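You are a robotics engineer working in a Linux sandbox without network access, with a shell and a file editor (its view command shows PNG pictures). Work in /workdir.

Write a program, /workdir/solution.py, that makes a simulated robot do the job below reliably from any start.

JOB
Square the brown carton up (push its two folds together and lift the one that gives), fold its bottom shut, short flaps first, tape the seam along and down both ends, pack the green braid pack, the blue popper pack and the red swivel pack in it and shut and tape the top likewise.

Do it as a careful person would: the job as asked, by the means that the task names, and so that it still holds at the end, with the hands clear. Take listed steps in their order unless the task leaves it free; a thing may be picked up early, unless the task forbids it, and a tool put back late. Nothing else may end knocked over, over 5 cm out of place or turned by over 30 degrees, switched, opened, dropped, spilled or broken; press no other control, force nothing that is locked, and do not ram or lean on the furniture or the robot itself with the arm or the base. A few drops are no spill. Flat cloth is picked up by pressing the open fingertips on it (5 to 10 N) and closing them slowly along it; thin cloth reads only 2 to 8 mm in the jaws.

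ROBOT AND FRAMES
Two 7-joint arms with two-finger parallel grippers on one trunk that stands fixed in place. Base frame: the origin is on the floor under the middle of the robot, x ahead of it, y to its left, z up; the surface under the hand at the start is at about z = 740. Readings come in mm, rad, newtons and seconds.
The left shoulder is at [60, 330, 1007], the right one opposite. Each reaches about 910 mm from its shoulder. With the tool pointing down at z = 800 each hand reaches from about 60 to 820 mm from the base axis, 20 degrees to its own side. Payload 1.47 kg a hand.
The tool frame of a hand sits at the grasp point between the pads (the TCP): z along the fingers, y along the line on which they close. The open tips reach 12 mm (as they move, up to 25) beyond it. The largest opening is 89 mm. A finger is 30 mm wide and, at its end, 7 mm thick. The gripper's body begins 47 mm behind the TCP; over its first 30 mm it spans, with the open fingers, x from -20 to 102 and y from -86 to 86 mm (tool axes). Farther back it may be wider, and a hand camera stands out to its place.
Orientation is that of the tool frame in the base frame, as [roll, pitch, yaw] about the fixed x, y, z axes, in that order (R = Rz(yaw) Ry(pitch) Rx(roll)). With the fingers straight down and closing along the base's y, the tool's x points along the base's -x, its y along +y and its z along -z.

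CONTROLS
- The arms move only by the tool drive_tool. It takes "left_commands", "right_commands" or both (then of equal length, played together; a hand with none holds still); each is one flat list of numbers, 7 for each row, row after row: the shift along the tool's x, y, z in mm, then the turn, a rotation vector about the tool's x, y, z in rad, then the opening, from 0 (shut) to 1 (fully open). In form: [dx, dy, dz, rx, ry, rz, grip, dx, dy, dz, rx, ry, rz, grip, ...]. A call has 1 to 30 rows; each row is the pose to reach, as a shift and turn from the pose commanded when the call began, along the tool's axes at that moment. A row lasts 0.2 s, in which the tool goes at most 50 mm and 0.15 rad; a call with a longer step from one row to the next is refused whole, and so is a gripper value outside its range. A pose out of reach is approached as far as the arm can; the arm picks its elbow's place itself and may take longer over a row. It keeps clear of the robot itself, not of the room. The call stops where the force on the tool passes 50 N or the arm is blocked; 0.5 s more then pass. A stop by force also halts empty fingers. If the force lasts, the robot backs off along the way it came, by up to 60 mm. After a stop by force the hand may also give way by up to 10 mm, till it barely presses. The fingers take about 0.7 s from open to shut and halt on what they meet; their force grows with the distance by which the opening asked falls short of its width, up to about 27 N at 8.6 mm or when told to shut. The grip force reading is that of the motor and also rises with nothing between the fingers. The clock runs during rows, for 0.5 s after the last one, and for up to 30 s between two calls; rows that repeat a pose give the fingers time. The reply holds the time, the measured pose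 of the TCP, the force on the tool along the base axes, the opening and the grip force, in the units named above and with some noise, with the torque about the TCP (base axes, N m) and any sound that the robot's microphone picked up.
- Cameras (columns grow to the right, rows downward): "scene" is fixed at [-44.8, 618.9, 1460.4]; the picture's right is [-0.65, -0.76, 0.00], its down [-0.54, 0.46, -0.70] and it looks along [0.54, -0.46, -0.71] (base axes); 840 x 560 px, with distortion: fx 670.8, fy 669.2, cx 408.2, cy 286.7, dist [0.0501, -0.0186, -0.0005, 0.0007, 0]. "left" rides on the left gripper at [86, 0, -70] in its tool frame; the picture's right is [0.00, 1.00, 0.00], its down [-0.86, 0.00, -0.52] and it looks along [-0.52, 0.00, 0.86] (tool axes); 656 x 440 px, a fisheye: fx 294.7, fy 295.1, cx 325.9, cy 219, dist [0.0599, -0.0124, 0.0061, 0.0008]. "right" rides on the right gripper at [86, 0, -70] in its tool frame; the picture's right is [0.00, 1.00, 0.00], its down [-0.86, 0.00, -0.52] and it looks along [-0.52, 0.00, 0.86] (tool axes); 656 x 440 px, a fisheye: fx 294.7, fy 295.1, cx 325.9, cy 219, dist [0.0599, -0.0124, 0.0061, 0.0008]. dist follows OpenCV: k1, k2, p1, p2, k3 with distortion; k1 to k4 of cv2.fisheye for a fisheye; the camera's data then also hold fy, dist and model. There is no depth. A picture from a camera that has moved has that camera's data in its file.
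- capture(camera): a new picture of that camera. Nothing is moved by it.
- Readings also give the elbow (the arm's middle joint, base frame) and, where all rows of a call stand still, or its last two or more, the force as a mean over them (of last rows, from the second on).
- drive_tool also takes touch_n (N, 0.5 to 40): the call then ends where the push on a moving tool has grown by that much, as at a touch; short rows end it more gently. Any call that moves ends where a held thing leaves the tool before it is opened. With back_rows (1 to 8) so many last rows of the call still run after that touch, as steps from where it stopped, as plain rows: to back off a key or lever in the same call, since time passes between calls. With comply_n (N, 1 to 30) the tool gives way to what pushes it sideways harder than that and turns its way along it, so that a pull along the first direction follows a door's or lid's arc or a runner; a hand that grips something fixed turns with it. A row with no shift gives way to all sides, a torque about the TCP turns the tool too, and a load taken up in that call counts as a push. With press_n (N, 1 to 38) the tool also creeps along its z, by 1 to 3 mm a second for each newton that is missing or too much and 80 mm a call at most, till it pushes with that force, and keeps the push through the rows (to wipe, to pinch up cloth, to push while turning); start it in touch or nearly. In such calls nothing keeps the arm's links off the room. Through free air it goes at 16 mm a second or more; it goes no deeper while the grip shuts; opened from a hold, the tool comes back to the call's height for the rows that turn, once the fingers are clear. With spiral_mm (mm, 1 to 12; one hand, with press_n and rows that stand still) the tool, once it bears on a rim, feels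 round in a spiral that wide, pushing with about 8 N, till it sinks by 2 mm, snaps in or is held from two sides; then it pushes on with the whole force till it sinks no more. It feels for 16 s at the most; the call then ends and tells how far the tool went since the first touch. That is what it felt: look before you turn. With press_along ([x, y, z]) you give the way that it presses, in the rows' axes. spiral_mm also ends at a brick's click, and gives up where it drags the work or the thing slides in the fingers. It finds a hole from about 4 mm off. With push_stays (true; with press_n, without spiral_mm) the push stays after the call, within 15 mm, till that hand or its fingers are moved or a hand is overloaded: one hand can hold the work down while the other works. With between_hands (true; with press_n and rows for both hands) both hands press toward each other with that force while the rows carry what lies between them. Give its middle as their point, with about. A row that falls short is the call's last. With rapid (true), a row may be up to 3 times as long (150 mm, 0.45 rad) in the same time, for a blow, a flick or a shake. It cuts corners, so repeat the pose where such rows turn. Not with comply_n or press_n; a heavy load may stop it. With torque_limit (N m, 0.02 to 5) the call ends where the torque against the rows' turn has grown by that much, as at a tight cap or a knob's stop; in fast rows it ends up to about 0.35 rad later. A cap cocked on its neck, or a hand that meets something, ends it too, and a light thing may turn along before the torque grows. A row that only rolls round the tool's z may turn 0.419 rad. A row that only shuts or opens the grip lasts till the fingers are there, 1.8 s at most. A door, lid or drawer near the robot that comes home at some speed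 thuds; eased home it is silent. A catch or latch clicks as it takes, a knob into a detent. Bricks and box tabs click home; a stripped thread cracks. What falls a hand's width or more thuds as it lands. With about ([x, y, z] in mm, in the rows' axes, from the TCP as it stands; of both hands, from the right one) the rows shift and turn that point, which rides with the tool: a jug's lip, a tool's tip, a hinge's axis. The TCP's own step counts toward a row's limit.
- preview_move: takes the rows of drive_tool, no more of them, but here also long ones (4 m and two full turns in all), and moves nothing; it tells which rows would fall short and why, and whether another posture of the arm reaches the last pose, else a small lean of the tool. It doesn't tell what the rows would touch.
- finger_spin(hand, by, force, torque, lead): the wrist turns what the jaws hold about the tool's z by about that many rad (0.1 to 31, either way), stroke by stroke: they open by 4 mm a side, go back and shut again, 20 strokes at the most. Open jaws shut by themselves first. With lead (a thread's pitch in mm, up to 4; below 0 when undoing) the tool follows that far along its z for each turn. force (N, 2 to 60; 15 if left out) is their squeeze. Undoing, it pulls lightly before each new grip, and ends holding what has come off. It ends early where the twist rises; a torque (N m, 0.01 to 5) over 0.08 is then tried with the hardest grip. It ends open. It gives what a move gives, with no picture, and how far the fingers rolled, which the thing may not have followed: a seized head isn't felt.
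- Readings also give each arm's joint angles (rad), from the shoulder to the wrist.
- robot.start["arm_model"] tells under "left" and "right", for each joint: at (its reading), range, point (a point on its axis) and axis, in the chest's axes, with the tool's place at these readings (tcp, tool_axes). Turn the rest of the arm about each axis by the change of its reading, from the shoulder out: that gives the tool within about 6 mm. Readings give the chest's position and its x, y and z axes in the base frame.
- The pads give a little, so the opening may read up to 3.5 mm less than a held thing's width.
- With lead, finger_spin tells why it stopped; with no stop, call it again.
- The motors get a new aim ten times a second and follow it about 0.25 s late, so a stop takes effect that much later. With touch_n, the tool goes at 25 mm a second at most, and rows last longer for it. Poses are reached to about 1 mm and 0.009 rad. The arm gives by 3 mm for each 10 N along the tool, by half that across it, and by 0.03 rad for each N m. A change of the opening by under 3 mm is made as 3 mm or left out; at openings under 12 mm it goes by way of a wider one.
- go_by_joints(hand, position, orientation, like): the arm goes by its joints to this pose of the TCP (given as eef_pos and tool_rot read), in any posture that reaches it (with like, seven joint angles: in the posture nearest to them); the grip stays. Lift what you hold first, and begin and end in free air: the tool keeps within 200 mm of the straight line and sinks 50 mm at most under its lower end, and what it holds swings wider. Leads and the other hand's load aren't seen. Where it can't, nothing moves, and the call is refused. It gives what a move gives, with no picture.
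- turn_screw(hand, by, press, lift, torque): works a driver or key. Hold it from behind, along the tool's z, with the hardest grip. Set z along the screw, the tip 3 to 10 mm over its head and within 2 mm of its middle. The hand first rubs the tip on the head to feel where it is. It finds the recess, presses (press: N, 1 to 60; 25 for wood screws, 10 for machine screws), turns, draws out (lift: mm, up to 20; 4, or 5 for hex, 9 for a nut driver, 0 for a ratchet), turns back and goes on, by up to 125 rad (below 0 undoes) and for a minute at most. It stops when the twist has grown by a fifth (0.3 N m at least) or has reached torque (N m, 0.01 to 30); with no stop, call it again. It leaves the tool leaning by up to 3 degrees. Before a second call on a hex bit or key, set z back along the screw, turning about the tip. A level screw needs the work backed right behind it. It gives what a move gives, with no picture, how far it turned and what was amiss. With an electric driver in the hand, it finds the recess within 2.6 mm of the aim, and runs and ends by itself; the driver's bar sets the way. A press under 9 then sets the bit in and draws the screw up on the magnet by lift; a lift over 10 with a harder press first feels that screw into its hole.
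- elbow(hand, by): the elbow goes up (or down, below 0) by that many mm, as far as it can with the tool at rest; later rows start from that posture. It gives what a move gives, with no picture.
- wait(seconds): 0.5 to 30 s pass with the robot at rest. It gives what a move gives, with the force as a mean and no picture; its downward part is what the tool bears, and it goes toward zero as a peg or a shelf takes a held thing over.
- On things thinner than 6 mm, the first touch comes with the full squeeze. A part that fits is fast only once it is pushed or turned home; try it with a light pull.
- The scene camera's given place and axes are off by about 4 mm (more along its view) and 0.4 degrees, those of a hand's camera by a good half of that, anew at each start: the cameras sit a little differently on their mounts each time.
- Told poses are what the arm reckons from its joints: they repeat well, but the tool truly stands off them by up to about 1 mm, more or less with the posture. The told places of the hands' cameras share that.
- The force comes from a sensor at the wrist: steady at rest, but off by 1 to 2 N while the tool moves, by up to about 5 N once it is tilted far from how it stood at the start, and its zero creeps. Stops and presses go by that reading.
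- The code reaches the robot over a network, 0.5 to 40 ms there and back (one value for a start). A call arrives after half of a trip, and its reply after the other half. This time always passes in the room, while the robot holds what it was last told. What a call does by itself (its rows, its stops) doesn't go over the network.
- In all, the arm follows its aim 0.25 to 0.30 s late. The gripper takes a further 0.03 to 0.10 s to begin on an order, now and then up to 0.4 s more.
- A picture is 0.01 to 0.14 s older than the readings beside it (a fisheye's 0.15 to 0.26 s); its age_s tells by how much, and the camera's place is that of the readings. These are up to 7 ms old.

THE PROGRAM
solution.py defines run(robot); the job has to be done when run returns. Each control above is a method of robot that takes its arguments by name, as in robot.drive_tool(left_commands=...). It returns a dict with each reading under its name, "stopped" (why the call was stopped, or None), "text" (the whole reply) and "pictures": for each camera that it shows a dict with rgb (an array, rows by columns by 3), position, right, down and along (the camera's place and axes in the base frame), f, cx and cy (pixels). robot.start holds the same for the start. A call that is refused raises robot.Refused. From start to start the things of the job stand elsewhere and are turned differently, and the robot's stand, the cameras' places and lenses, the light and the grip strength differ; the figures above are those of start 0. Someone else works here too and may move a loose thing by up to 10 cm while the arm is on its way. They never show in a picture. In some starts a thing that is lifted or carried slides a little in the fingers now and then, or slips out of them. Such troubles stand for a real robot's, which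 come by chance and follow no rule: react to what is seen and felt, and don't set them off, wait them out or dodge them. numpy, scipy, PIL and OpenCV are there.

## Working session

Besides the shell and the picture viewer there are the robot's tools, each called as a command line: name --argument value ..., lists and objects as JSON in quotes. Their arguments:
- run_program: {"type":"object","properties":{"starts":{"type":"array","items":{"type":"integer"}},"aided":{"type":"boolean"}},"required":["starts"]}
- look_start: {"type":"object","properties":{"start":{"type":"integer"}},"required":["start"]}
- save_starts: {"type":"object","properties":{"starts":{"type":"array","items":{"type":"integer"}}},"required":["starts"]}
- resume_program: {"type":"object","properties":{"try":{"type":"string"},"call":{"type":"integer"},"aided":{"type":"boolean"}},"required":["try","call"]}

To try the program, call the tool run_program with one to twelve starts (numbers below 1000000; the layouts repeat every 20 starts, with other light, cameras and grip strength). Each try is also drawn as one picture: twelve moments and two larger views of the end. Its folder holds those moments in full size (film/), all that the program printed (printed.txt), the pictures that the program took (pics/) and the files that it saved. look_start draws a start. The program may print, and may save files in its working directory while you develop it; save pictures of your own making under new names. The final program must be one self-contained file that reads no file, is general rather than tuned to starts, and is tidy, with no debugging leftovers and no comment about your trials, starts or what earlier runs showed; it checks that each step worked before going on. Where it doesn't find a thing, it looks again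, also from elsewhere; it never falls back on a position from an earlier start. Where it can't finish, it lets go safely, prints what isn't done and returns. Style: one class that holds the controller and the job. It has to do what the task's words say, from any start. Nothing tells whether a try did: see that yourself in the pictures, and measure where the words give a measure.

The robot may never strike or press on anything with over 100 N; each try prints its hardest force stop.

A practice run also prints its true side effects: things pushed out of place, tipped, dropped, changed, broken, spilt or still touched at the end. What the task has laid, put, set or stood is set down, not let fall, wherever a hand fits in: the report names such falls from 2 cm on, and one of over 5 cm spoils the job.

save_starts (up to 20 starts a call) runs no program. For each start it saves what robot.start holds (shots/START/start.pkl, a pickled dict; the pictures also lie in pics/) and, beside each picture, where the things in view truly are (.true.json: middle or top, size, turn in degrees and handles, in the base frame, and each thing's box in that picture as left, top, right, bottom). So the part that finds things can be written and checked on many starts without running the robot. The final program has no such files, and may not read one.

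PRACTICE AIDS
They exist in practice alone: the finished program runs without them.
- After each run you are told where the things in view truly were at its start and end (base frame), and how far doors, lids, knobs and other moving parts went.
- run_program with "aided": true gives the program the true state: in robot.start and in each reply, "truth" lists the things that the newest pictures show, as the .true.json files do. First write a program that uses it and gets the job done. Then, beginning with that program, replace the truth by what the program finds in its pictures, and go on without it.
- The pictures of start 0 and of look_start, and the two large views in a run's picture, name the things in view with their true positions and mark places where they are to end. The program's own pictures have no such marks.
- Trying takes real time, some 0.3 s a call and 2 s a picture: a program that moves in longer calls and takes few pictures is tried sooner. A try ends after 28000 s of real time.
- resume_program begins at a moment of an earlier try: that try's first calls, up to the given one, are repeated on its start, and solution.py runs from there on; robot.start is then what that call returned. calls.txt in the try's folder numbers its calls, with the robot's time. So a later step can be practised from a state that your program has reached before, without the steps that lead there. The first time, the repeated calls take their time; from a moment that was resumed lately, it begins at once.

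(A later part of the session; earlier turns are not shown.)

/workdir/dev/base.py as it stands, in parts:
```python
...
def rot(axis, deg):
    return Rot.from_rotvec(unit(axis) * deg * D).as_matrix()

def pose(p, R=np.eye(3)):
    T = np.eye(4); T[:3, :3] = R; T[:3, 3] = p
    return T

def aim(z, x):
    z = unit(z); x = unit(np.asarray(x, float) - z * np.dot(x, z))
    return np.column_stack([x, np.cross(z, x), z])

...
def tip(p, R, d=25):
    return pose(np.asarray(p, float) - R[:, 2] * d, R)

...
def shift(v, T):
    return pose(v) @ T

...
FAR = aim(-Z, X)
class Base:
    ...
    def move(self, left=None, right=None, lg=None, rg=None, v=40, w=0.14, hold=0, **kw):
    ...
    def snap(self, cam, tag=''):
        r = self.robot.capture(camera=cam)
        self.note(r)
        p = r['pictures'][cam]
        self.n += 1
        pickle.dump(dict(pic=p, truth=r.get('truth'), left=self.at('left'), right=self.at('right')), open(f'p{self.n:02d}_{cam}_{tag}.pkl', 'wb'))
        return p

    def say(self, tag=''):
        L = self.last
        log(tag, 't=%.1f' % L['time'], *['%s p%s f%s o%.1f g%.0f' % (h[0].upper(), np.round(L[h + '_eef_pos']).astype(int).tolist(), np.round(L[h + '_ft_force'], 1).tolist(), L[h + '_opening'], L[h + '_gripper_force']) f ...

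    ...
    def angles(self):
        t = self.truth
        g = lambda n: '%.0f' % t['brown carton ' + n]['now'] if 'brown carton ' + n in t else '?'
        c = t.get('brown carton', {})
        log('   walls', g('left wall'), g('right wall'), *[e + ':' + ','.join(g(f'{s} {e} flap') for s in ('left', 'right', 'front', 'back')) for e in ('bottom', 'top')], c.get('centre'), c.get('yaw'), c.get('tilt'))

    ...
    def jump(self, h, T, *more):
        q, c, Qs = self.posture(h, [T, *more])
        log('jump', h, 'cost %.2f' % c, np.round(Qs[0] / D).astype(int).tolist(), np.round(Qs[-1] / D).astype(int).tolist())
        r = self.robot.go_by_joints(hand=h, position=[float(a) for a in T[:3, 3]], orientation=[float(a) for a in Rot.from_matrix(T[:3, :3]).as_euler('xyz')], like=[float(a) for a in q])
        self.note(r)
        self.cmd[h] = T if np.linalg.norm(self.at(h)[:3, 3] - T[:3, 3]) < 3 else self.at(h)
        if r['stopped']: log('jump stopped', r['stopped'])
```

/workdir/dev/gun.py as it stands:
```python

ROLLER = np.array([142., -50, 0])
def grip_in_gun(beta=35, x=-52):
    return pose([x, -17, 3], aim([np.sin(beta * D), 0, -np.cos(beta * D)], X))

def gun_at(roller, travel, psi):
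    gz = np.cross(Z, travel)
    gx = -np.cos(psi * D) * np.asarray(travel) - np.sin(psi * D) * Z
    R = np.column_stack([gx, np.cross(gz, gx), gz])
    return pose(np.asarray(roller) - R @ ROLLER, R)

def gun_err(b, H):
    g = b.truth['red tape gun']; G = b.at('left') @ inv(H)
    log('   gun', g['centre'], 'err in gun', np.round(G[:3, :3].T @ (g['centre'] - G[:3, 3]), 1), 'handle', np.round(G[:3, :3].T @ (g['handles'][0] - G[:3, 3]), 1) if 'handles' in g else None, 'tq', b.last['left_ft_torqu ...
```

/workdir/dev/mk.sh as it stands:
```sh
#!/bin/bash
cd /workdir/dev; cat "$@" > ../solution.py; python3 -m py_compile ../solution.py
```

View /workdir/runs/012_start17/film.png

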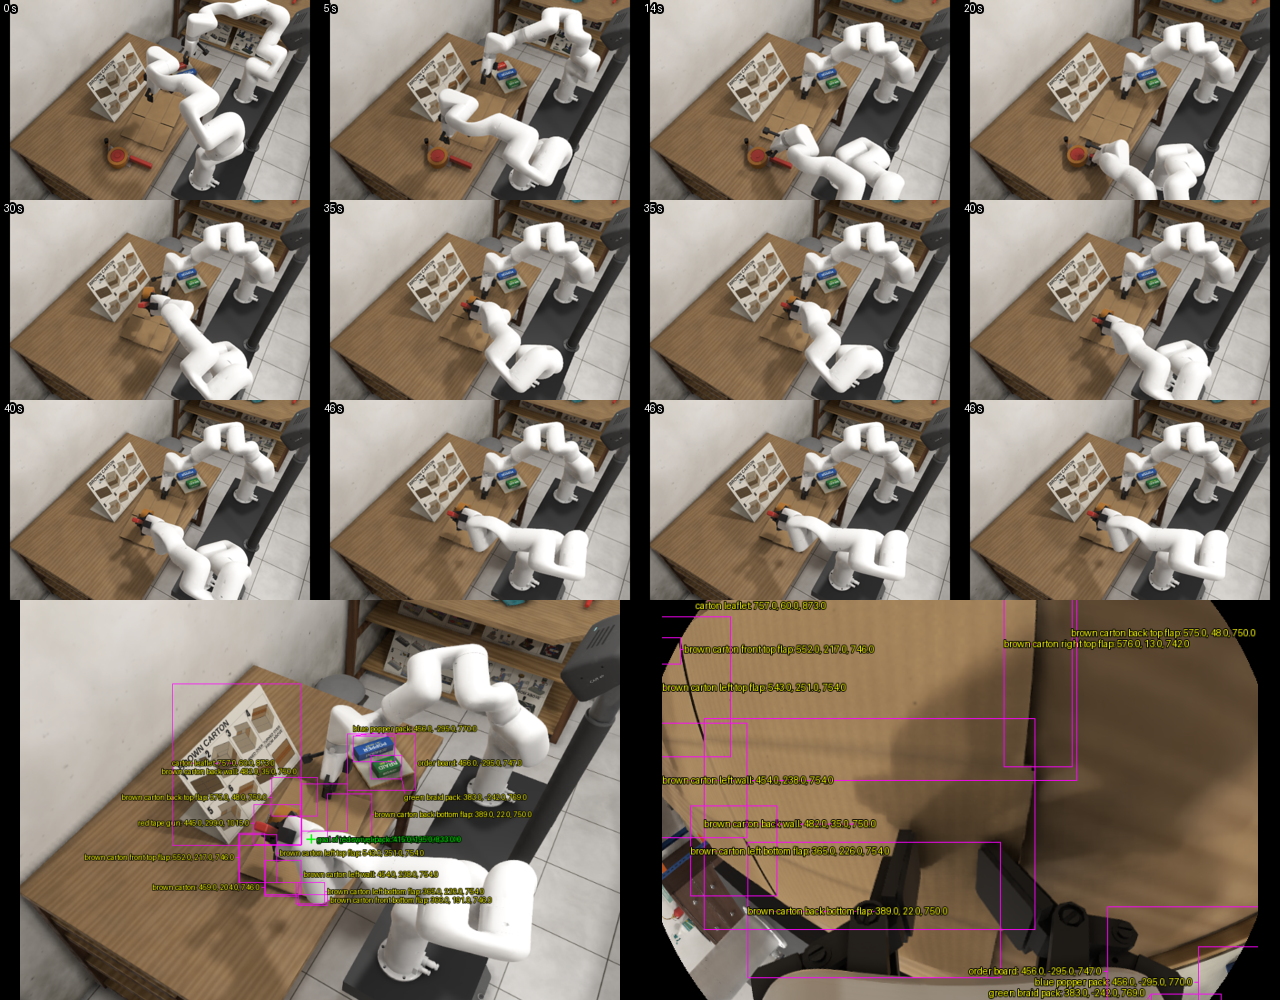

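```bash
cd /workdir; cat runs/011_start17/log.txt | cut -c1-200 | tail -32; tail -22 runs/011_start17/calls.txt
```

```text
   q [-19, 19, 6, 118, 48, 92, 87] [13, 32, -6, 99, 58, 93, 93]
   walls 89 89 bottom:-0,-0,0,0 top:-0,-0,0,0 [393.0, 79.0, 914.0] -83.0 90
down t=79.8 L p[459, 236, 876] f[-0.7, 8.3, 2.1] o62.9 g2 R p[496, -59, 876] f[3.6, -6.3, 0.9] o62.9 g1
off t=82.6 L p[451, 284, 876] f[0.4, -0.6, 0.9] o61.9 g0 R p[500, -109, 876] f[2.2, 0.8, -1.2] o61.9 g0
   walls 89 89 bottom:-0,-0,0,0 top:-0,-0,0,-0 [392.0, 78.0, 876.0] -83.0 90
brown carton [392.0, 78.0, 876.0] None
brown carton right wall [494.0, -32.0, 876.0] [409.0, -40.0, 876.0]
brown carton back wall [564.0, 99.0, 876.0] [578.0, -21.0, 876.0]
brown carton right bottom flap [493.0, -32.0, 966.0] [493.0, -32.0, 923.0]
brown carton right top flap [493.0, -32.0, 787.0] [493.0, -32.0, 830.0]
brown carton back bottom flap [564.0, 99.0, 970.0] [564.0, 99.0, 927.0]
brown carton back top flap [564.0, 99.0, 783.0] [564.0, 99.0, 826.0]
brown carton left wall [462.0, 209.0, 876.0] [547.0, 217.0, 876.0]
brown carton left bottom flap [462.0, 209.0, 966.0] [462.0, 209.0, 923.0]
brown carton left top flap [462.0, 209.0, 787.0] [462.0, 209.0, 830.0]
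brown carton front bottom flap [392.0, 78.0, 970.0] [392.0, 78.0, 927.0]
brown carton front top flap [392.0, 78.0, 783.0] [392.0, 78.0, 826.0]
brown carton inside None None
jump left cost 0.00 [-25, -15, 32, 107, 8, 86, 13] [-21, -4, 45, 123, 3, 60, 29]
jump right cost 0.00 [38, 7, -6, 85, 1, 88, 24] [43, 17, -3, 98, 1, 65, 33]
20 t=91.9 L p[463, 195, 1009] f[0.3, 3.8, 1.8] o0.0 g21 R p[490, -20, 1009] f[-0.2, -3.6, 1.9] o0.0 g21
   walls 89 89 bottom:22,22,0,0 top:-0,-0,0,0 [392.0, 78.0, 876.0] -82.0 90
45 t=93.7 L p[466, 174, 993] f[0.3, 1.6, 4.4] o0.0 g21 R p[487, 3, 993] f[0.9, -1.3, 3.4] o0.0 g21
   walls 89 89 bottom:44,44,0,0 top:-0,-0,0,0 [392.0, 78.0, 876.0] -82.0 90
70 t=95.4 L p[467, 162, 971] f[0.0, -0.6, 5.2] o0.0 g21 R p[486, 13, 971] f[0.9, 0.5, 5.0] o0.0 g21
   walls 89 89 bottom:67,66,0,0 top:-0,-0,0,-0 [392.0, 78.0, 876.0] -82.0 90
90 t=96.9 L p[468, 162, 952] f[0.1, -1.6, 4.9] o0.0 g20 R p[486, 14, 953] f[-0.1, 2.2, 4.4] o0.0 g21
   walls 89 89 bottom:86,86,0,0 top:-0,-0,0,0 [392.0, 78.0, 876.0] -82.0 90
45 t=99.0 L p[466, 174, 991] f[0.3, 0.1, 1.0] o0.0 g20 R p[487, 2, 991] f[-0.1, 0.0, 0.2] o0.0 g21
   walls 89 89 bottom:45,44,0,0 top:-0,-0,0,0 [392.0, 78.0, 876.0] -82.0 90
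0 t=101.3 L p[460, 216, 1015] f[0.3, -0.3, 0.4] o0.0 g21 R p[492, -40, 1015] f[0.0, 0.2, 0.1] o0.0 g21
   walls 89 89 bottom:43,43,0,0 top:-0,-0,0,0 [392.0, 78.0, 876.0] -82.0 90
38 71.1 s drive_tool
39 72.4 s drive_tool
40 73.5 s drive_tool
41 75.3 s drive_tool
42 78.3 s drive_tool
43 79.8 s drive_tool
44 81.7 s drive_tool
45 82.6 s drive_tool
46 84.1 s drive_tool
47 84.1 s capture
48 86.5 s go_by_joints
49 88.8 s go_by_joints
50 90.0 s drive_tool
51 90.0 s capture
52 90.0 s capture
53 91.9 s drive_tool
54 93.7 s drive_tool
55 95.4 s drive_tool
56 96.9 s drive_tool
57 99.0 s drive_tool
58 101.3 s drive_tool
59 101.3 s capture
```

```bash
cd /workdir/dev; cat > e6.py <<'EOF'

def run(robot):
    b = Base(robot)
    t = b.truth
    b.angles(); b.say()
    Rc = rot(Z, 7.3); o = np.array([478, 88.5, 922.5])
    C = pose(o, Rc)
    b.move(left=shift([0, 40, 80], b.cmd['left']), right=shift([0, -40, 80], b.cmd['right']))
    def short(s, a, r, tl=10):
        R = rot(X, -s * tl) @ aim(-Z, s * Y)
        n = np.array([0, s * np.cos(a * D), np.sin(a * D)]); d = np.array([0, -s * np.sin(a * D), np.cos(a * D)])
        p = np.array([0, s * 120, 0]) + r * d + 2 * n
        return C @ tip(p + R[:, 0] * (15 if a < 90 - tl else -15), R)
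    for h, s in (('left', 1), ('right', -1)):
        b.jump(h, shift([0, 0, 60], short(s, 40, 65)), short(s, 40, 65), short(s, 135, 50))
    b.move(left=short(1, 40, 65), right=short(-1, 40, 65), lg=0, rg=0, v=15)
    b.snap('scene')
    for a, r in ((60, 68), (79, 72), (81, 42), (100, 44), (115, 46), (125, 48), (132, 50), (138, 50), (110, 46), (90, 44), (70, 70)):
        b.move(left=short(1, a, r), right=short(-1, a, r), v=8, hold=2); b.say(a); b.angles()
    b.move(left=shift([0, 30, 100], b.cmd['left']), right=shift([0, -30, 100], b.cmd['right']))
    b.snap('left'); b.angles()
    def long(s, a, r, tl=35):
        R = rot(X, -s * tl) @ aim(-Z, s * Y)
        f = -s
        n = np.array([f * np.cos(a * D), 0, np.sin(a * D)]); d = np.array([-f * np.sin(a * D), 0, np.cos(a * D)])
        p = np.array([f * 86, s * 30, 4]) + r * d + 2 * n + [f * 7, 0, 0]
        return C @ tip(p - R[:, 0] * 15, R)
    b.move(left=shift([-20, 0, 60], long(1, 0, 70)), right=shift([20, 0, 60], long(-1, 0, 70)))
    b.move(left=shift([-15, 0, 0], long(1, 0, 70)), right=shift([15, 0, 0], long(-1, 0, 70)), v=15)
    b.snap('scene')
    for a in (10, 25, 45, 60, 75, 85, 90, 94, 98, 70, 40):
        b.move(left=long(1, a, 70), right=long(-1, a, 70), v=8, hold=2); b.say(a); b.angles()
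        if a == 90: b.snap('scene'); b.snap('left')
    b.snap('scene')
EOF
./mk.sh base.py gun.py e6.py
```

```text
(no output)
```

resume_program --try "011_start17" --call 59 --aided true

```text
start 17: the program ran to its end; ended at 144 s after 35 calls; force stops 9, the hardest at 65 N; side effects: parcel front bottom is still touched; parcel back bottom is still touched; picture: runs/013_start17/film.png
truly, at the start (base frame, mm): brown carton middle [460.0, 193.0, 742.0], turned -82.0 degrees; green braid pack middle [383.0, -242.0, 769.0], turned 54.0 degrees; brown carton inside top [416.0, 188.0, 828.0], turned -82.0 degrees; blue popper pack middle [456.0, -295.0, 770.0], turned 54.0 degrees; red swivel pack middle [529.0, -347.0, 767.0], turned 54.0 degrees; order board middle [456.0, -295.0, 747.0], turned 54.0 degrees; brown carton right bottom flap middle [398.0, -22.0, 745.0], turned to -0.0 degrees (shut 90.0, open 0.0); brown carton left wall middle [455.0, 228.0, 749.0], turned to 2.0 degrees (shut 90.0, open 0.0); brown carton left bottom flap middle [366.0, 216.0, 749.0], turned to 0.0 degrees (shut 90.0, open 0.0); brown carton front bottom flap middle [367.0, 181.0, 742.0], turned to 0.0 degrees (shut 90.0, open 0.0); brown carton right wall middle [487.0, -10.0, 745.0], turned to 2.0 degrees (shut 90.0, open 0.0); brown carton back bottom flap middle [389.0, 13.0, 752.0], turned to 0.0 degrees (shut 90.0, open 0.0); brown carton left top flap middle [544.0, 240.0, 749.0], turned to 0.0 degrees (shut 90.0, open 0.0); brown carton back wall middle [482.0, 25.0, 752.0], turned to 178.0 degrees (shut 90.0, open 0.0); brown carton front top flap middle [553.0, 206.0, 742.0], turned to 0.0 degrees (shut 90.0, open 0.0); brown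 carton back top flap middle [575.0, 38.0, 752.0], turned to 0.0 degrees (shut 90.0, open 0.0)
truly, at the end (base frame, mm): brown carton middle [411.0, 93.0, 876.0], turned -105.0 degrees; green braid pack middle [383.0, -242.0, 769.0], turned 54.0 degrees; blue popper pack middle [456.0, -295.0, 770.0], turned 54.0 degrees; red swivel pack middle [529.0, -347.0, 767.0], turned 54.0 degrees; brown carton back bottom flap middle [573.0, 48.0, 970.0], turned to 7.9 degrees (shut 90.0, open 0.0); brown carton front bottom flap middle [417.0, 91.0, 970.0], turned to 7.9 degrees (shut 90.0, open 0.0); brown carton right bottom flap middle [473.0, -8.0, 936.0], turned to 72.7 degrees (shut 90.0, open 0.0); brown carton left bottom flap middle [516.0, 148.0, 936.0], turned to 72.7 degrees (shut 90.0, open 0.0); brown carton back wall middle [578.0, 47.0, 876.0], turned to 90.1 degrees (shut 90.0, open 0.0); brown carton right wall middle [463.0, -48.0, 876.0], turned to 89.9 degrees (shut 90.0, open 0.0); brown carton left wall middle [527.0, 187.0, 876.0], turned to 89.9 degrees (shut 90.0, open 0.0); brown carton back top flap middle [578.0, 47.0, 783.0], turned to -0.0 degrees (shut 90.0, open 0.0); brown carton front top flap middle [411.0, 93.0, 783.0], turned to -0.1 degrees (shut 90.0, open 0.0); carton leaflet middle [757.0, 60.0, 873.0], turned -90.0 degrees; brown carton right top flap middle [462.0, -48.0, 787.0], turned to -0.0 degrees (shut 90.0, open 0.0); brown carton left top flap middle [527.0, 187.0, 787.0], turned to -0.0 degrees (shut 90.0, open 0.0)
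truly, parts that move: brown carton right bottom flap turns from 90 (shut) to 0 (open) degrees: -0 at the start, -0 to 133.9 on the way, 72.7 at the end; brown carton left wall turns from 90 (shut) to 0 (open) degrees: 2 at the start, 2 to 89.9 on the way, 89.9 at the end; brown carton left bottom flap turns from 90 (shut) to 0 (open) degrees: 0 at the start, 0 to 134 on the way, 72.7 at the end; brown carton front bottom flap turns from 90 (shut) to 0 (open) degrees: 0 at the start, 0 to 8.5 on the way, 7.9 at the end; brown carton right wall turns from 90 (shut) to 0 (open) degrees: 2 at the start, 2 to 89.9 on the way, 89.9 at the end; brown carton back bottom flap turns from 90 (shut) to 0 (open) degrees: 0 at the start, 0 to 8.5 on the way, 7.9 at the end; brown carton left top flap turns from 90 (shut) to 0 (open) degrees: 0 at the start, 0 to 0 on the way, -0 at the end; brown carton back wall turns from 90 (shut) to 0 (open) degrees: 178 at the start, 90.1 to 178 on the way, 90.1 at the end
```

```bash
cd /workdir/dev; ./lg; python3 tools.py 2
```

```text
   walls 89 89 bottom:43,43,0,0 top:-0,-0,0,0 [392.0, 78.0, 876.0] -82.0 90
 t=101.3 L p[460, 216, 1015] f[0.3, -0.3, 0.4] o0.0 g21 R p[492, -40, 1015] f[0.0, 0.2, 0.1] o0.0 g21
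jump left cost 0.00 [-21, -15, 31, 117, 18, 74, 102] [-19, -6, 38, 132, 17, 49, 105]
jump right cost 0.00 [26, 8, 8, 95, 8, 73, 114] [28, 15, 9, 109, 8, 52, 114]
60 t=110.6 L p[468, 169, 981] f[0.1, 0.6, 1.8] o0.0 g22 R p[488, 8, 981] f[0.5, -0.3, 0.7] o0.0 g22
   walls 89 89 bottom:60,60,0,0 top:-0,-0,0,0 [392.0, 78.0, 876.0] -82.0 90
79 t=112.1 L p[469, 157, 961] f[0.1, 0.6, 2.6] o0.0 g22 R p[486, 20, 961] f[1.3, -0.3, 1.6] o0.0 g21
   walls 89 89 bottom:79,79,0,0 top:-0,-0,0,0 [392.0, 78.0, 876.0] -82.0 90
81 t=113.2 L p[470, 157, 959] f[-0.5, 1.4, 3.0] o0.0 g22 R p[487, 20, 960] f[0.9, 0.2, 2.6] o0.0 g22
   walls 89 89 bottom:80,80,0,0 top:-0,-0,0,0 [392.0, 78.0, 876.0] -82.0 90
100 t=114.5 L p[470, 154, 947] f[0.6, 1.7, 5.1] o0.0 g22 R p[487, 22, 947] f[0.7, -1.0, 4.5] o0.0 g22
   walls 89 89 bottom:96,96,0,0 top:-0,-0,0,0 [392.0, 78.0, 876.0] -82.0 90
115 t=115.9 L p[470, 154, 934] f[-0.8, 0.4, 5.0] o0.0 g22 R p[487, 22, 935] f[1.0, 0.1, 4.1] o0.0 g22
   walls 89 89 bottom:111,111,0,0 top:-0,-0,0,0 [392.0, 78.0, 876.0] -82.0 90
125 t=117.2 L p[470, 156, 926] f[0.2, -0.3, 4.9] o0.0 g22 R p[486, 21, 926] f[0.8, 0.8, 4.0] o0.0 g22
   walls 89 89 bottom:121,121,0,0 top:-0,-0,0,0 [392.0, 78.0, 876.0] -82.0 90
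132 t=118.3 L p[469, 158, 920] f[0.9, -0.9, 4.6] o0.0 g22 R p[487, 19, 920] f[0.4, 1.2, 3.9] o0.0 g22
   walls 89 89 bottom:127,127,0,0 top:-0,-0,0,0 [392.0, 78.0, 876.0] -82.0 90
138 t=119.4 L p[469, 161, 916] f[-0.2, -1.6, 4.3] o0.0 g22 R p[487, 16, 916] f[0.3, 1.7, 3.5] o0.0 g22
   walls 89 89 bottom:134,134,0,0 top:-0,-0,1,-0 [391.0, 78.0, 876.0] -82.0 90
110 t=120.9 L p[470, 154, 936] f[0.0, -1.1, 2.0] o0.0 g22 R p[487, 23, 937] f[0.1, 1.8, 1.1] o0.0 g22
   walls 89 89 bottom:109,108,0,0 top:-0,-0,1,0 [391.0, 78.0, 876.0] -82.0 90
90 t=122.3 L p[469, 154, 952] f[-0.1, -0.1, 1.4] o0.0 g22 R p[487, 23, 952] f[-0.1, 0.7, 0.6] o0.0 g22
   walls 89 89 bottom:89,89,0,0 top:-0,-0,1,0 [391.0, 78.0, 876.0] -82.0 90
70 t=123.8 L p[468, 162, 970] f[0.1, -0.1, 0.8] o0.0 g21 R p[487, 15, 971] f[0.2, 0.6, -0.2] o0.0 g21
   walls 89 89 bottom:72,72,0,0 top:-0,-0,1,0 [391.0, 78.0, 876.0] -82.0 90
   walls 89 89 bottom:72,72,0,0 top:-0,-0,1,0 [391.0, 78.0, 876.0] -82.0 90
  OFF right 11.3
10 t=129.7 L p[388, 109, 1025] f[-12.5, 2.1, 3.9] o0.0 g21 R p[573, 60, 1025] f[12.9, -1.8, -1.8] o0.0 g21
   walls 90 90 bottom:72,73,8,8 top:-0,-0,-0,0 [394.0, 78.0, 876.0] -85.0 90
  OFF left 13.2
  OFF right 35.0
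25 t=131.2 L p[397, 110, 1024] f[-43.2, 6.2, 19.3] o0.0 g21 R p[574, 44, 1025] f[41.8, -5.8, -2.1] o0.0 g21
   walls 90 90 bottom:73,73,8,8 top:-0,-0,-9,1 [399.0, 79.0, 876.0] -91.0 90
  > stops so far: 1, the hardest at 54 N | stopped in row 2 (left hand): the force on the tool passed its limit at 54 N (the readings are from after the stop); the commanded pose is now the measured one
45 t=132.0 L p[397, 110, 1025] f[-2.2, 1.2, 2.6] o0.0 g21 R p[575, 42, 1026] f[3.2, 0.7, -0.9] o0.0 g21
   walls 90 90 bottom:73,73,8,8 top:-0,-0,-0,1 [400.0, 82.0, 876.0] -93.0 90
  > stops so far: 2, the hardest at 64 N | stopped in row 5 (left hand): the force on the tool passed its limit at 64 N (the readings are from after the stop); the commanded pose is now the measured one
60 t=133.4 L p[404, 110, 1026] f[-1.8, 1.4, 2.9] o0.0 g21 R p[578, 34, 1026] f[2.3, -0.2, -0.6] o0.0 g21
   walls 90 90 bottom:73,73,8,8 top:-0,-0,-1,1 [405.0, 84.0, 876.0] -97.0 90
  > stops so far: 3, the hardest at 64 N | stopped in row 5 (left hand): the force on the tool passed its limit at 60 N (the readings are from after the stop); the commanded pose is now the measured one
75 t=134.8 L p[409, 110, 1026] f[-2.0, 1.5, 3.3] o0.0 g21 R p[580, 29, 1026] f[2.7, 0.9, -0.5] o0.0 g21
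   walls 90 90 bottom:73,73,8,8 top:-0,-0,-1,2 [410.0, 85.0, 876.0] -99.0 90
  > stops so far: 4, the hardest at 64 N | stopped in row 5 (left hand): the force on the tool passed its limit at 60 N (the readings are from after the stop); the commanded pose is now the measured one
85 t=136.2 L p[413, 109, 1027] f[-2.8, 2.1, 3.8] o0.0 g21 R p[582, 25, 1026] f[3.8, 0.8, -0.5] o0.0 g22
   walls 90 90 bottom:72,73,8,8 top:-0,-0,-2,2 [414.0, 85.0, 876.0] -101.0 90
  > stops so far: 5, the hardest at 65 N | stopped in row 5 (left hand): the force on the tool passed its limit at 65 N (the readings are from after the stop); the commanded pose is now the measured one
90 t=137.7 L p[417, 109, 1027] f[-2.3, 1.5, 3.0] o0.0 g21 R p[584, 24, 1026] f[2.9, 0.7, 0.3] o0.0 g21
   walls 90 90 bottom:72,73,8,8 top:-0,-0,-2,2 [417.0, 86.0, 876.0] -102.0 90
  > stops so far: 6, the hardest at 65 N | stopped in row 5 (left hand): the force on the tool passed its limit at 62 N (the readings are from after the stop); the commanded pose is now the measured one
94 t=139.2 L p[420, 109, 1028] f[-1.0, 0.8, 1.4] o0.0 g21 R p[585, 22, 1026] f[2.1, 1.3, -0.9] o0.0 g21
   walls 90 90 bottom:72,72,8,7 top:-0,-0,-1,2 [417.0, 87.0, 876.0] -103.0 90
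  > stops so far: 7, the hardest at 65 N | stopped in row 6 (left hand): the force on the tool passed its limit at 63 N (the readings are from after the stop); the commanded pose is now the measured one
98 t=140.8 L p[424, 108, 1028] f[-2.9, 2.0, 3.0] o0.0 g21 R p[586, 20, 1026] f[3.0, 1.0, -0.8] o0.0 g21
   walls 90 90 bottom:72,72,8,8 top:-0,-0,-1,2 [420.0, 87.0, 876.0] -103.0 90
  > stops so far: 8, the hardest at 65 N | stopped in row 6 (left hand): the force on the tool passed its limit at 63 N (the readings are from after the stop); the commanded pose is now the measured one
70 t=142.4 L p[424, 109, 1028] f[-3.5, 2.5, 3.2] o0.0 g21 R p[584, 19, 1026] f[4.3, 0.5, -0.6] o0.0 g21
   walls 90 90 bottom:72,73,8,8 top:-0,-0,1,0 [419.0, 89.0, 876.0] -104.0 90
  > stops so far: 9, the hardest at 65 N | stopped in row 8 (left hand): the force on the tool passed its limit at 58 N (the readings are from after the stop); the commanded pose is now the measured one
40 t=144.4 L p[416, 112, 1028] f[-3.4, 2.5, 4.3] o0.0 g21 R p[576, 22, 1026] f[4.0, 1.0, 0.7] o0.0 g21
   walls 90 90 bottom:73,73,8,8 top:-0,-0,-0,-0 [411.0, 93.0, 876.0] -105.0 90
```

View /workdir/tmp/a.png

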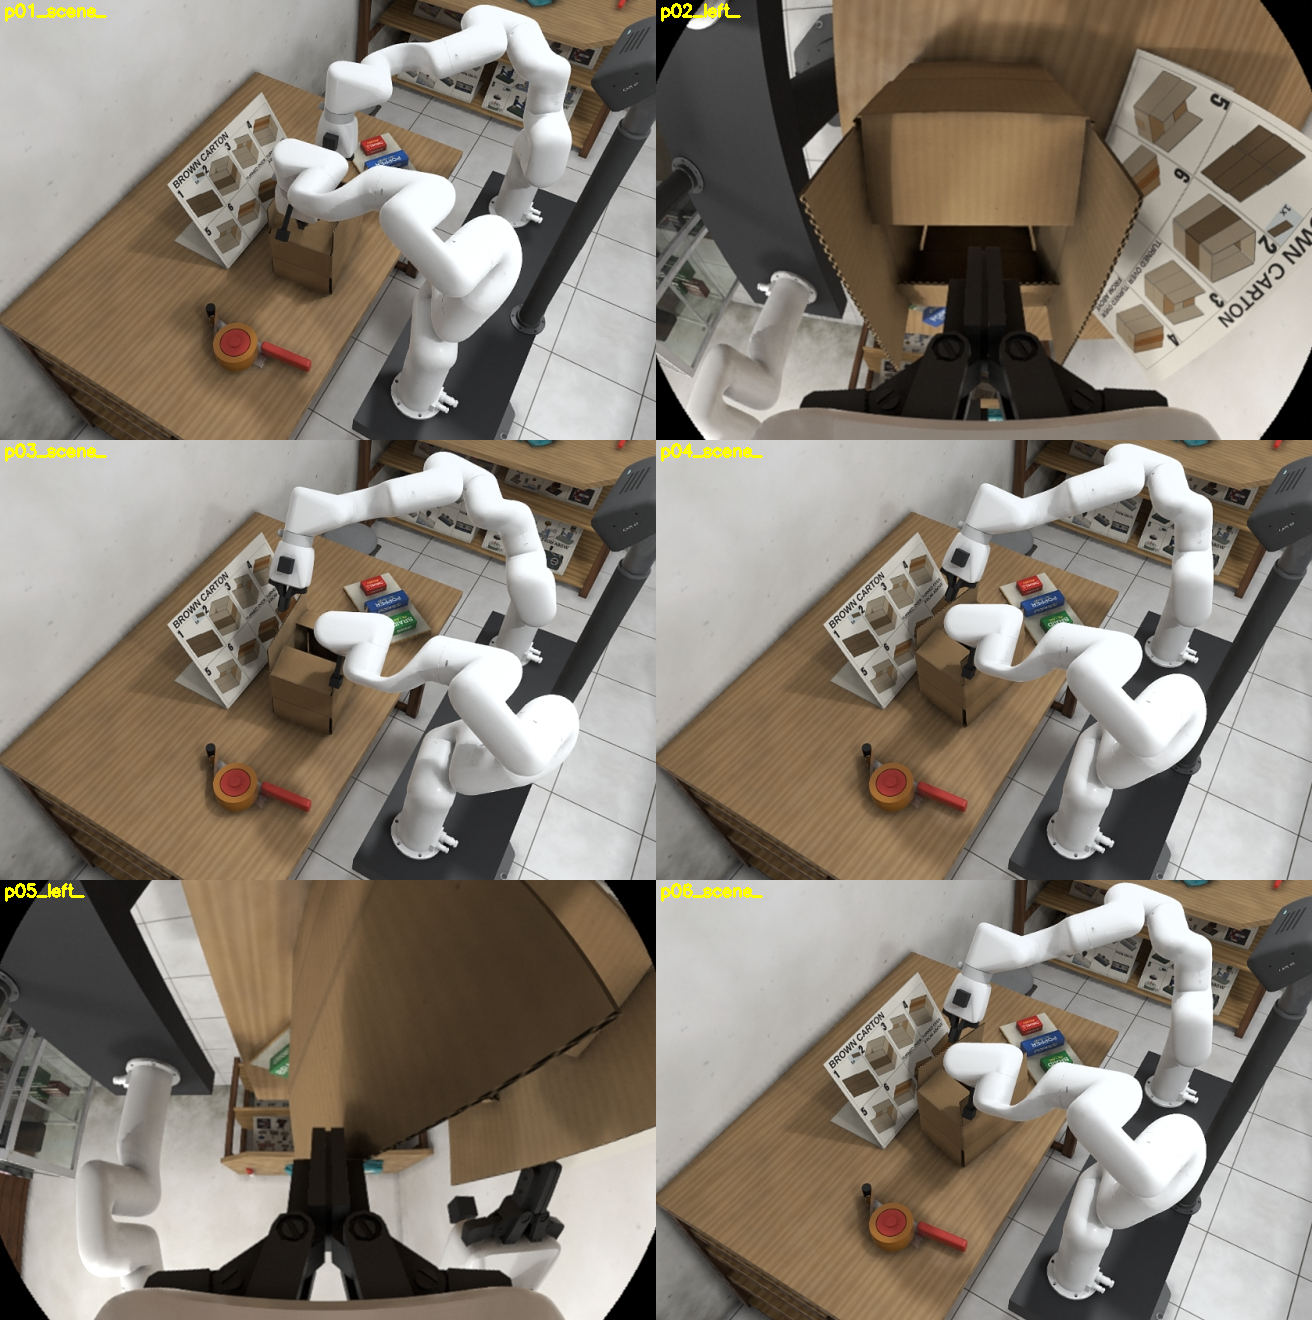

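```bash
cd /workdir; sed -n 58,84p runs/013_start17/calls.txt
```

```text
58 101.3 s drive_tool
59 101.3 s capture
60 102.5 s drive_tool
61 105.0 s go_by_joints
62 107.6 s go_by_joints
63 109.0 s drive_tool
64 109.0 s capture
65 110.6 s drive_tool
66 112.1 s drive_tool
67 113.2 s drive_tool
68 114.5 s drive_tool
69 115.9 s drive_tool
70 117.2 s drive_tool
71 118.3 s drive_tool
72 119.4 s drive_tool
73 120.9 s drive_tool
74 122.3 s drive_tool
75 123.8 s drive_tool
76 124.9 s drive_tool
77 124.9 s capture
78 126.4 s drive_tool
79 127.9 s drive_tool
80 127.9 s capture
81 129.7 s drive_tool
82 131.2 s drive_tool
83 132.0 s drive_tool
84 133.4 s drive_tool
```

```bash
cd /workdir/dev; cat > e7.py <<'EOF'

def run(robot):
    b = Base(robot)
    t = b.truth
    b.angles(); b.say()
    Rc = rot(Z, 7.6); o = np.array([478, 88.5, 922.5])
    C = pose(o, Rc)
    def long(f, a, r, y, tl):
        R = rot(X, -tl) @ FAR
        n = np.array([f * np.cos(a * D), 0, np.sin(a * D)]); d = np.array([-f * np.sin(a * D), 0, np.cos(a * D)])
        p = np.array([f * 84.5, y, 4]) + r * d + 2 * n + [f * 15, 0, 7 * np.sin(abs(tl) * D)]
        return C @ tip(p, R)
    Rh = rot(Y, -20) @ FAR
    hold = lambda z: C @ tip([-28, 0, z + 5], Rh, 12)
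    b.move(left=shift([0, 120, 60], b.cmd['left']))
    b.jump('right', hold(130), hold(0))
    b.move(rg=1)
    b.move(right=hold(30)); b.snap('right')
    for z in (15, 8, 4, 1, -2):
        b.move(right=hold(z), v=5, hold=1); b.say(z); b.angles()
    b.jump('left', shift([30, 0, 70], long(1, 0, 68, 85, 35)), long(1, 0, 68, 85, 35), long(1, 90, 68, 85, 35))
    b.move(left=shift([15, 0, 0], long(1, 0, 68, 85, 35)), v=15)
    for a in (10, 25, 45, 60, 75, 85, 90, 93):
        if b.move(left=long(1, a, 68, 85, 35), v=5, hold=1, touch_n=14): break
        b.say(a); b.angles()
    b.snap('scene'); b.snap('right')
    b.move(right=[hold(20), shift([-20, -40, 120], hold(0))], v=15); b.say('off'); b.angles()
    b.move(right=shift([-20, 0, 50], long(-1, 0, 68, -60, -15)), rg=0)
    b.move(right=shift([-15, 0, 0], long(-1, 0, 68, -60, -15)), v=15)
    for a in (10, 25, 45, 60, 75, 85, 90, 93):
        if b.move(right=long(-1, a, 68, -60, -15), v=5, hold=1, touch_n=14): break
        b.say(a); b.angles()
    b.snap('scene'); b.snap('right')
    b.move(right=shift(Rc @ [32, 0, 0], b.cmd['right']), v=4, hold=1); b.say('slid'); b.angles()
    b.move(left=[shift([10, 0, 30], b.cmd['left']), shift([0, 80, 120], b.cmd['left'])], v=10); b.say('left off'); b.angles()
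    b.snap('scene'); b.snap('right'); b.snap('left')
EOF
./mk.sh base.py gun.py e7.py
```

```text
(no output)
```

resume_program --try "013_start17" --call 77 --aided true

```text
start 17: the program ran to its end; ended at 175 s after 40 calls; force stops 0; side effects: parcel front bottom is still touched; picture: runs/014_start17/film.png
truly, at the start (base frame, mm): brown carton middle [460.0, 193.0, 742.0], turned -82.0 degrees; green braid pack middle [383.0, -242.0, 769.0], turned 54.0 degrees; brown carton inside top [416.0, 188.0, 828.0], turned -82.0 degrees; blue popper pack middle [456.0, -295.0, 770.0], turned 54.0 degrees; red swivel pack middle [529.0, -347.0, 767.0], turned 54.0 degrees; order board middle [456.0, -295.0, 747.0], turned 54.0 degrees; brown carton right bottom flap middle [398.0, -22.0, 745.0], turned to -0.0 degrees (shut 90.0, open 0.0); brown carton left wall middle [455.0, 228.0, 749.0], turned to 2.0 degrees (shut 90.0, open 0.0); brown carton left bottom flap middle [366.0, 216.0, 749.0], turned to 0.0 degrees (shut 90.0, open 0.0); brown carton front bottom flap middle [367.0, 181.0, 742.0], turned to 0.0 degrees (shut 90.0, open 0.0); brown carton right wall middle [487.0, -10.0, 745.0], turned to 2.0 degrees (shut 90.0, open 0.0); brown carton back bottom flap middle [389.0, 13.0, 752.0], turned to 0.0 degrees (shut 90.0, open 0.0); brown carton left top flap middle [544.0, 240.0, 749.0], turned to 0.0 degrees (shut 90.0, open 0.0); brown carton back wall middle [482.0, 25.0, 752.0], turned to 178.0 degrees (shut 90.0, open 0.0); brown carton front top flap middle [553.0, 206.0, 742.0], turned to 0.0 degrees (shut 90.0, open 0.0); brown carton back top flap middle [575.0, 38.0, 752.0], turned to 0.0 degrees (shut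 90.0, open 0.0)
truly, at the end (base frame, mm): brown carton middle [484.0, 62.0, 875.0], turned -56.0 degrees; green braid pack middle [383.0, -242.0, 769.0], turned 54.0 degrees; brown carton inside top [556.0, 110.0, 918.0], turned -56.0 degrees; blue popper pack middle [456.0, -295.0, 770.0], turned 54.0 degrees; red swivel pack middle [529.0, -347.0, 767.0], turned 54.0 degrees; brown carton front bottom flap middle [487.0, 64.0, 968.0], turned to 3.0 degrees (shut 90.0, open 0.0); brown carton right bottom flap middle [597.0, 47.0, 921.0], turned to 89.5 degrees (shut 90.0, open 0.0); brown carton right wall middle [622.0, 12.0, 874.0], turned to 92.1 degrees (shut 90.0, open 0.0); brown carton left bottom flap middle [512.0, 180.0, 921.0], turned to 89.6 degrees (shut 90.0, open 0.0); brown carton back bottom flap middle [597.0, 145.0, 949.0], turned to 53.1 degrees (shut 90.0, open 0.0); brown carton front top flap middle [475.0, 56.0, 782.0], turned to -12.1 degrees (shut 90.0, open 0.0); brown carton left wall middle [486.0, 214.0, 874.0], turned to 92.1 degrees (shut 90.0, open 0.0); brown carton back wall middle [624.0, 164.0, 872.0], turned to 87.9 degrees (shut 90.0, open 0.0); brown carton right top flap middle [620.0, 12.0, 784.0], turned to 2.2 degrees (shut 90.0, open 0.0); brown carton back top flap middle [612.0, 156.0, 781.0], turned to 17.9 degrees (shut 90.0, open 0.0); brown carton left top flap middle [486.0, 214.0, 784.0], turned to -0.0 degrees (shut 90.0, open 0.0)
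truly, parts that move: brown carton right bottom flap turns from 90 (shut) to 0 (open) degrees: -0 at the start, -0 to 133.9 on the way, 89.5 at the end; brown carton left wall turns from 90 (shut) to 0 (open) degrees: 2 at the start, 2 to 92.1 on the way, 92.1 at the end; brown carton left bottom flap turns from 90 (shut) to 0 (open) degrees: 0 at the start, 0 to 134 on the way, 89.6 at the end; brown carton front bottom flap turns from 90 (shut) to 0 (open) degrees: 0 at the start, -1.1 to 6.1 on the way, 3 at the end; brown carton right wall turns from 90 (shut) to 0 (open) degrees: 2 at the start, 2 to 92.1 on the way, 92.1 at the end; brown carton back bottom flap turns from 90 (shut) to 0 (open) degrees: 0 at the start, 0 to 90 on the way, 53.1 at the end; brown carton left top flap turns from 90 (shut) to 0 (open) degrees: 0 at the start, 0 to 0 on the way, -0 at the end; brown carton back wall turns from 90 (shut) to 0 (open) degrees: 178 at the start, 87.9 to 178 on the way, 87.9 at the end
```

```bash
cd /workdir/dev; ./lg; python3 tools.py 3
```

```text
   walls 89 89 bottom:72,72,0,0 top:-0,-0,1,0 [391.0, 78.0, 876.0] -82.0 90
 t=124.9 L p[468, 193, 1070] f[0.0, 0.1, 0.0] o0.0 g21 R p[488, -16, 1070] f[0.3, 0.6, -0.3] o0.0 g21
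jump right cost 0.00 [44, 5, 9, 99, -17, 62, 51] [44, 11, 8, 114, -22, 43, 58]
15 t=132.0 L p[468, 312, 1130] f[-0.2, -0.1, 0.6] o0.0 g20 R p[446, 84, 954] f[-1.2, 0.8, 0.4] o88.7 g0
   walls 88 88 bottom:81,81,0,0 top:-0,-0,1,0 [391.0, 78.0, 876.0] -82.0 90
8 t=133.1 L p[468, 312, 1130] f[0.1, -0.1, 0.6] o0.0 g21 R p[447, 85, 947] f[-0.6, 1.5, 1.0] o88.7 g0
   walls 88 88 bottom:86,86,0,0 top:-0,-0,1,0 [391.0, 79.0, 876.0] -82.0 90
4 t=134.1 L p[468, 312, 1130] f[0.1, -0.2, 0.6] o0.0 g21 R p[446, 84, 944] f[-0.6, 1.8, 1.5] o88.7 g0
   walls 88 88 bottom:89,88,0,0 top:-0,-0,1,0 [391.0, 79.0, 876.0] -82.0 90
1 t=135.0 L p[468, 312, 1130] f[0.1, -0.2, 0.7] o0.0 g20 R p[446, 85, 941] f[-0.6, 1.5, 2.5] o88.7 g0
   walls 88 88 bottom:90,90,-0,0 top:-0,-0,1,0 [391.0, 79.0, 876.0] -82.0 90
-2 t=135.9 L p[468, 312, 1130] f[0.1, -0.1, 0.6] o0.0 g21 R p[446, 85, 938] f[-0.7, 1.2, 2.9] o88.7 g0
   walls 88 88 bottom:92,92,-1,0 top:-0,-0,1,0 [391.0, 79.0, 876.0] -82.0 90
jump left cost 0.00 [-23, 8, 25, 95, 33, 74, 1] [-23, -6, 26, 131, 46, 57, -16]
10 t=141.8 L p[554, 200, 1019] f[2.6, 0.3, 1.6] o0.0 g22 R p[445, 85, 938] f[-2.5, 0.6, 3.4] o88.7 g0
   walls 88 88 bottom:93,93,1,6 top:-0,-0,2,0 [388.0, 78.0, 876.0] -81.0 90
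25 t=143.3 L p[539, 198, 1016] f[4.7, 1.0, 4.6] o0.0 g21 R p[445, 85, 938] f[-3.8, 1.2, 2.8] o88.7 g0
   walls 88 88 bottom:93,93,3,14 top:-0,-0,4,-0 [384.0, 78.0, 876.0] -81.0 90
45 t=145.0 L p[519, 195, 1004] f[3.9, 0.8, 6.4] o0.0 g20 R p[445, 85, 938] f[-3.6, 1.5, 2.7] o88.7 g0
   walls 88 88 bottom:93,93,4,34 top:-0,-0,5,-1 [383.0, 77.0, 876.0] -81.0 90
60 t=146.6 L p[508, 193, 991] f[2.6, -0.4, 6.5] o0.0 g21 R p[445, 85, 938] f[-1.8, 3.2, 2.2] o88.7 g0
   walls 88 88 bottom:93,93,3,50 top:-0,-0,4,-0 [384.0, 78.0, 876.0] -81.0 90
75 t=148.1 L p[500, 192, 974] f[0.1, 0.1, 6.5] o0.0 g21 R p[446, 84, 938] f[-1.5, 3.1, 2.6] o88.7 g0
   walls 88 88 bottom:93,93,3,68 top:-0,-0,4,0 [385.0, 78.0, 876.0] -81.0 90
85 t=149.4 L p[497, 191, 962] f[-0.2, 0.5, 6.1] o0.0 g21 R p[446, 84, 938] f[-1.3, 3.0, 2.7] o88.7 g0
   walls 88 88 bottom:93,93,2,79 top:-0,-0,3,1 [386.0, 78.0, 876.0] -81.0 90
90 t=150.5 L p[496, 191, 956] f[0.3, -0.3, 5.8] o0.0 g21 R p[446, 84, 938] f[-1.3, 2.8, 2.8] o88.7 g0
   walls 88 88 bottom:93,93,2,85 top:-0,-0,3,1 [386.0, 78.0, 876.0] -81.0 90
93 t=151.4 L p[496, 191, 952] f[-0.3, -0.1, 6.2] o0.0 g21 R p[446, 84, 938] f[-1.3, 2.9, 2.7] o88.7 g0
   walls 88 88 bottom:93,93,2,89 top:-0,-0,3,1 [386.0, 78.0, 876.0] -81.0 90
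off t=154.0 L p[496, 191, 952] f[0.5, -0.1, 5.6] o0.0 g21 R p[426, 44, 1059] f[-0.9, 1.3, -0.6] o88.7 g0
   walls 88 88 bottom:90,90,1,89 top:-0,-0,1,2 [387.0, 76.0, 876.0] -81.0 90
10 t=158.6 L p[497, 192, 952] f[2.2, 0.2, 4.7] o0.0 g21 R p[398, 11, 1020] f[-1.1, -0.6, 0.0] o0.0 g23
   walls 88 88 bottom:90,90,6,89 top:-0,-0,1,2 [395.0, 72.0, 877.0] -77.0 90
25 t=160.1 L p[497, 192, 952] f[1.9, 0.8, 4.6] o0.0 g21 R p[415, 13, 1016] f[-1.3, -0.9, 0.7] o0.0 g22
   walls 88 88 bottom:90,90,6,90 top:-0,-0,1,2 [409.0, 65.0, 876.0] -71.0 90
45 t=161.8 L p[497, 192, 952] f[1.6, 0.9, 4.2] o0.0 g21 R p[434, 15, 1002] f[-1.6, -1.0, 0.2] o0.0 g23
   walls 88 88 bottom:90,90,5,90 top:-0,-0,1,2 [429.0, 57.0, 876.0] -63.0 90
60 t=163.3 L p[496, 192, 952] f[1.5, 1.0, 4.2] o0.0 g21 R p[446, 17, 988] f[-1.1, -0.3, 0.4] o0.0 g23
   walls 88 88 bottom:90,90,4,90 top:-0,-0,1,2 [442.0, 55.0, 876.0] -58.0 90
75 t=164.8 L p[496, 192, 951] f[1.4, 0.8, 4.2] o0.0 g21 R p[452, 18, 973] f[-2.3, -1.0, 1.9] o0.0 g23
   walls 88 88 bottom:90,90,4,90 top:-0,0,0,3 [449.0, 54.0, 876.0] -56.0 90
85 t=166.2 L p[497, 192, 951] f[1.5, 0.8, 4.0] o0.0 g21 R p[455, 18, 966] f[-3.4, -1.5, 7.5] o0.0 g23
   walls 88 88 bottom:90,90,4,90 top:-0,0,-0,4 [453.0, 55.0, 876.0] -56.0 90
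  OFF right 11.1
90 t=167.3 L p[496, 192, 951] f[1.4, 1.0, 3.5] o0.0 g20 R p[457, 20, 965] f[-3.8, -2.2, 14.6] o0.0 g23
   walls 88 88 bottom:90,90,3,90 top:-0,1,-2,6 [454.0, 57.0, 876.0] -56.0 90
  OFF right 14.4
93 t=168.2 L p[496, 192, 951] f[1.1, 1.0, 3.5] o0.0 g21 R p[458, 20, 965] f[-3.8, -2.3, 18.1] o0.0 g22
   walls 88 88 bottom:90,90,3,90 top:-0,1,-3,6 [455.0, 57.0, 876.0] -56.0 90
  OFF right 12.6
slid t=170.6 L p[496, 191, 951] f[1.2, 0.4, 3.3] o0.0 g21 R p[487, 25, 963] f[-8.0, -1.2, 16.6] o0.0 g22
   walls 92 92 bottom:90,90,3,88 top:-0,2,-12,18 [483.0, 62.0, 875.0] -56.0 91
left off t=174.6 L p[495, 272, 1070] f[-0.1, 0.2, 0.6] o0.0 g21 R p[487, 25, 963] f[-7.0, -0.6, 15.8] o0.0 g23
   walls 92 92 bottom:90,90,3,53 top:-0,2,-12,18 [484.0, 62.0, 875.0] -56.0 91
```

```bash
cd /workdir; sed -n 92,102p runs/014_start17/calls.txt; cd dev; cat > e8.py <<'EOF'

def cpose(b):
    t = b.truth
    p = np.array(t['brown carton']['centre']); Rc = rot(Z, t['brown carton']['yaw'] + 90)
    o = p + Rc @ [86.5, 0, 0]; o[2] = 922.5
    return pose(o, Rc)

def run(robot):
    b = Base(robot)
    t = b.truth
    b.angles(); b.say()
    def long(f, a, r, y, tl):
        R = rot(X, -tl) @ FAR
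        n = np.array([f * np.cos(a * D), 0, np.sin(a * D)]); d = np.array([-f * np.sin(a * D), 0, np.cos(a * D)])
        p = np.array([f * 86, y, 4]) + r * d + 2 * n + [f * 15, 0, 7 * np.sin(abs(tl) * D)]
        return C @ tip(p, R)
    b.move(right=shift([-60, -80, 40], b.cmd['right']), rg=0)
    C = cpose(b)
    for a in (75, 60, 45, 30):
        b.move(left=long(1, a, 68, 85, 35), v=8, hold=1); b.say(a); b.angles()
    C = cpose(b)
    b.move(left=long(1, 30, 68, 10, 35)); b.say()
    for a in (45, 60, 75, 85, 93):
        b.move(left=long(1, a, 68, 10, 35), v=8, hold=1); b.say(a); b.angles()
    C = cpose(b)
    b.move(right=shift([-20, 0, 50], long(-1, 0, 68, 0, -35)))
    b.move(right=shift([-15, 0, 0], long(-1, 0, 68, 0, -35)), v=15)
    for a in (10, 25, 45, 60, 75, 85, 93):
        if b.move(right=long(-1, a, 68, 0, -35), v=5, hold=1, touch_n=10): break
        b.say(a); b.angles()
    b.snap('scene'); b.snap('right')
    b.move(right=[long(-1, a, 68, 0, -35) for a in (75, 60, 45, 30)], left=[long(1, a, 68, 10, 35) for a in (75, 60, 45, 30)], v=8); b.say('up'); b.angles()
    b.move(left=shift([0, 120, 100], b.cmd['left'])); b.angles()
    C = cpose(b)
    Rh = rot(X, 30) @ aim(-Z, -Y)
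    hold = lambda z, y=-75: C @ pose(np.array([0, y, 6 + z]) - Rh @ [15, 0, 21], Rh)
    b.move(right=shift([0, -60, 80], b.cmd['right']))
    b.jump('right', hold(120), hold(0))
    b.move(rg=.65); b.move(right=hold(60)); b.snap('right')
    for z in (40, 25, 12, 5, 2, -1, -4):
        b.move(right=hold(z), v=5, hold=1); b.say(z); b.angles()
    b.snap('scene'); b.snap('right'); b.snap('left')
EOF
./mk.sh base.py gun.py e8.py
```

```text
92 145.0 s drive_tool
93 146.6 s drive_tool
94 148.1 s drive_tool
95 149.4 s drive_tool
96 150.5 s drive_tool
97 151.4 s drive_tool
98 151.4 s capture
99 151.5 s capture
100 154.0 s drive_tool
101 155.3 s drive_tool
102 156.6 s drive_tool
```

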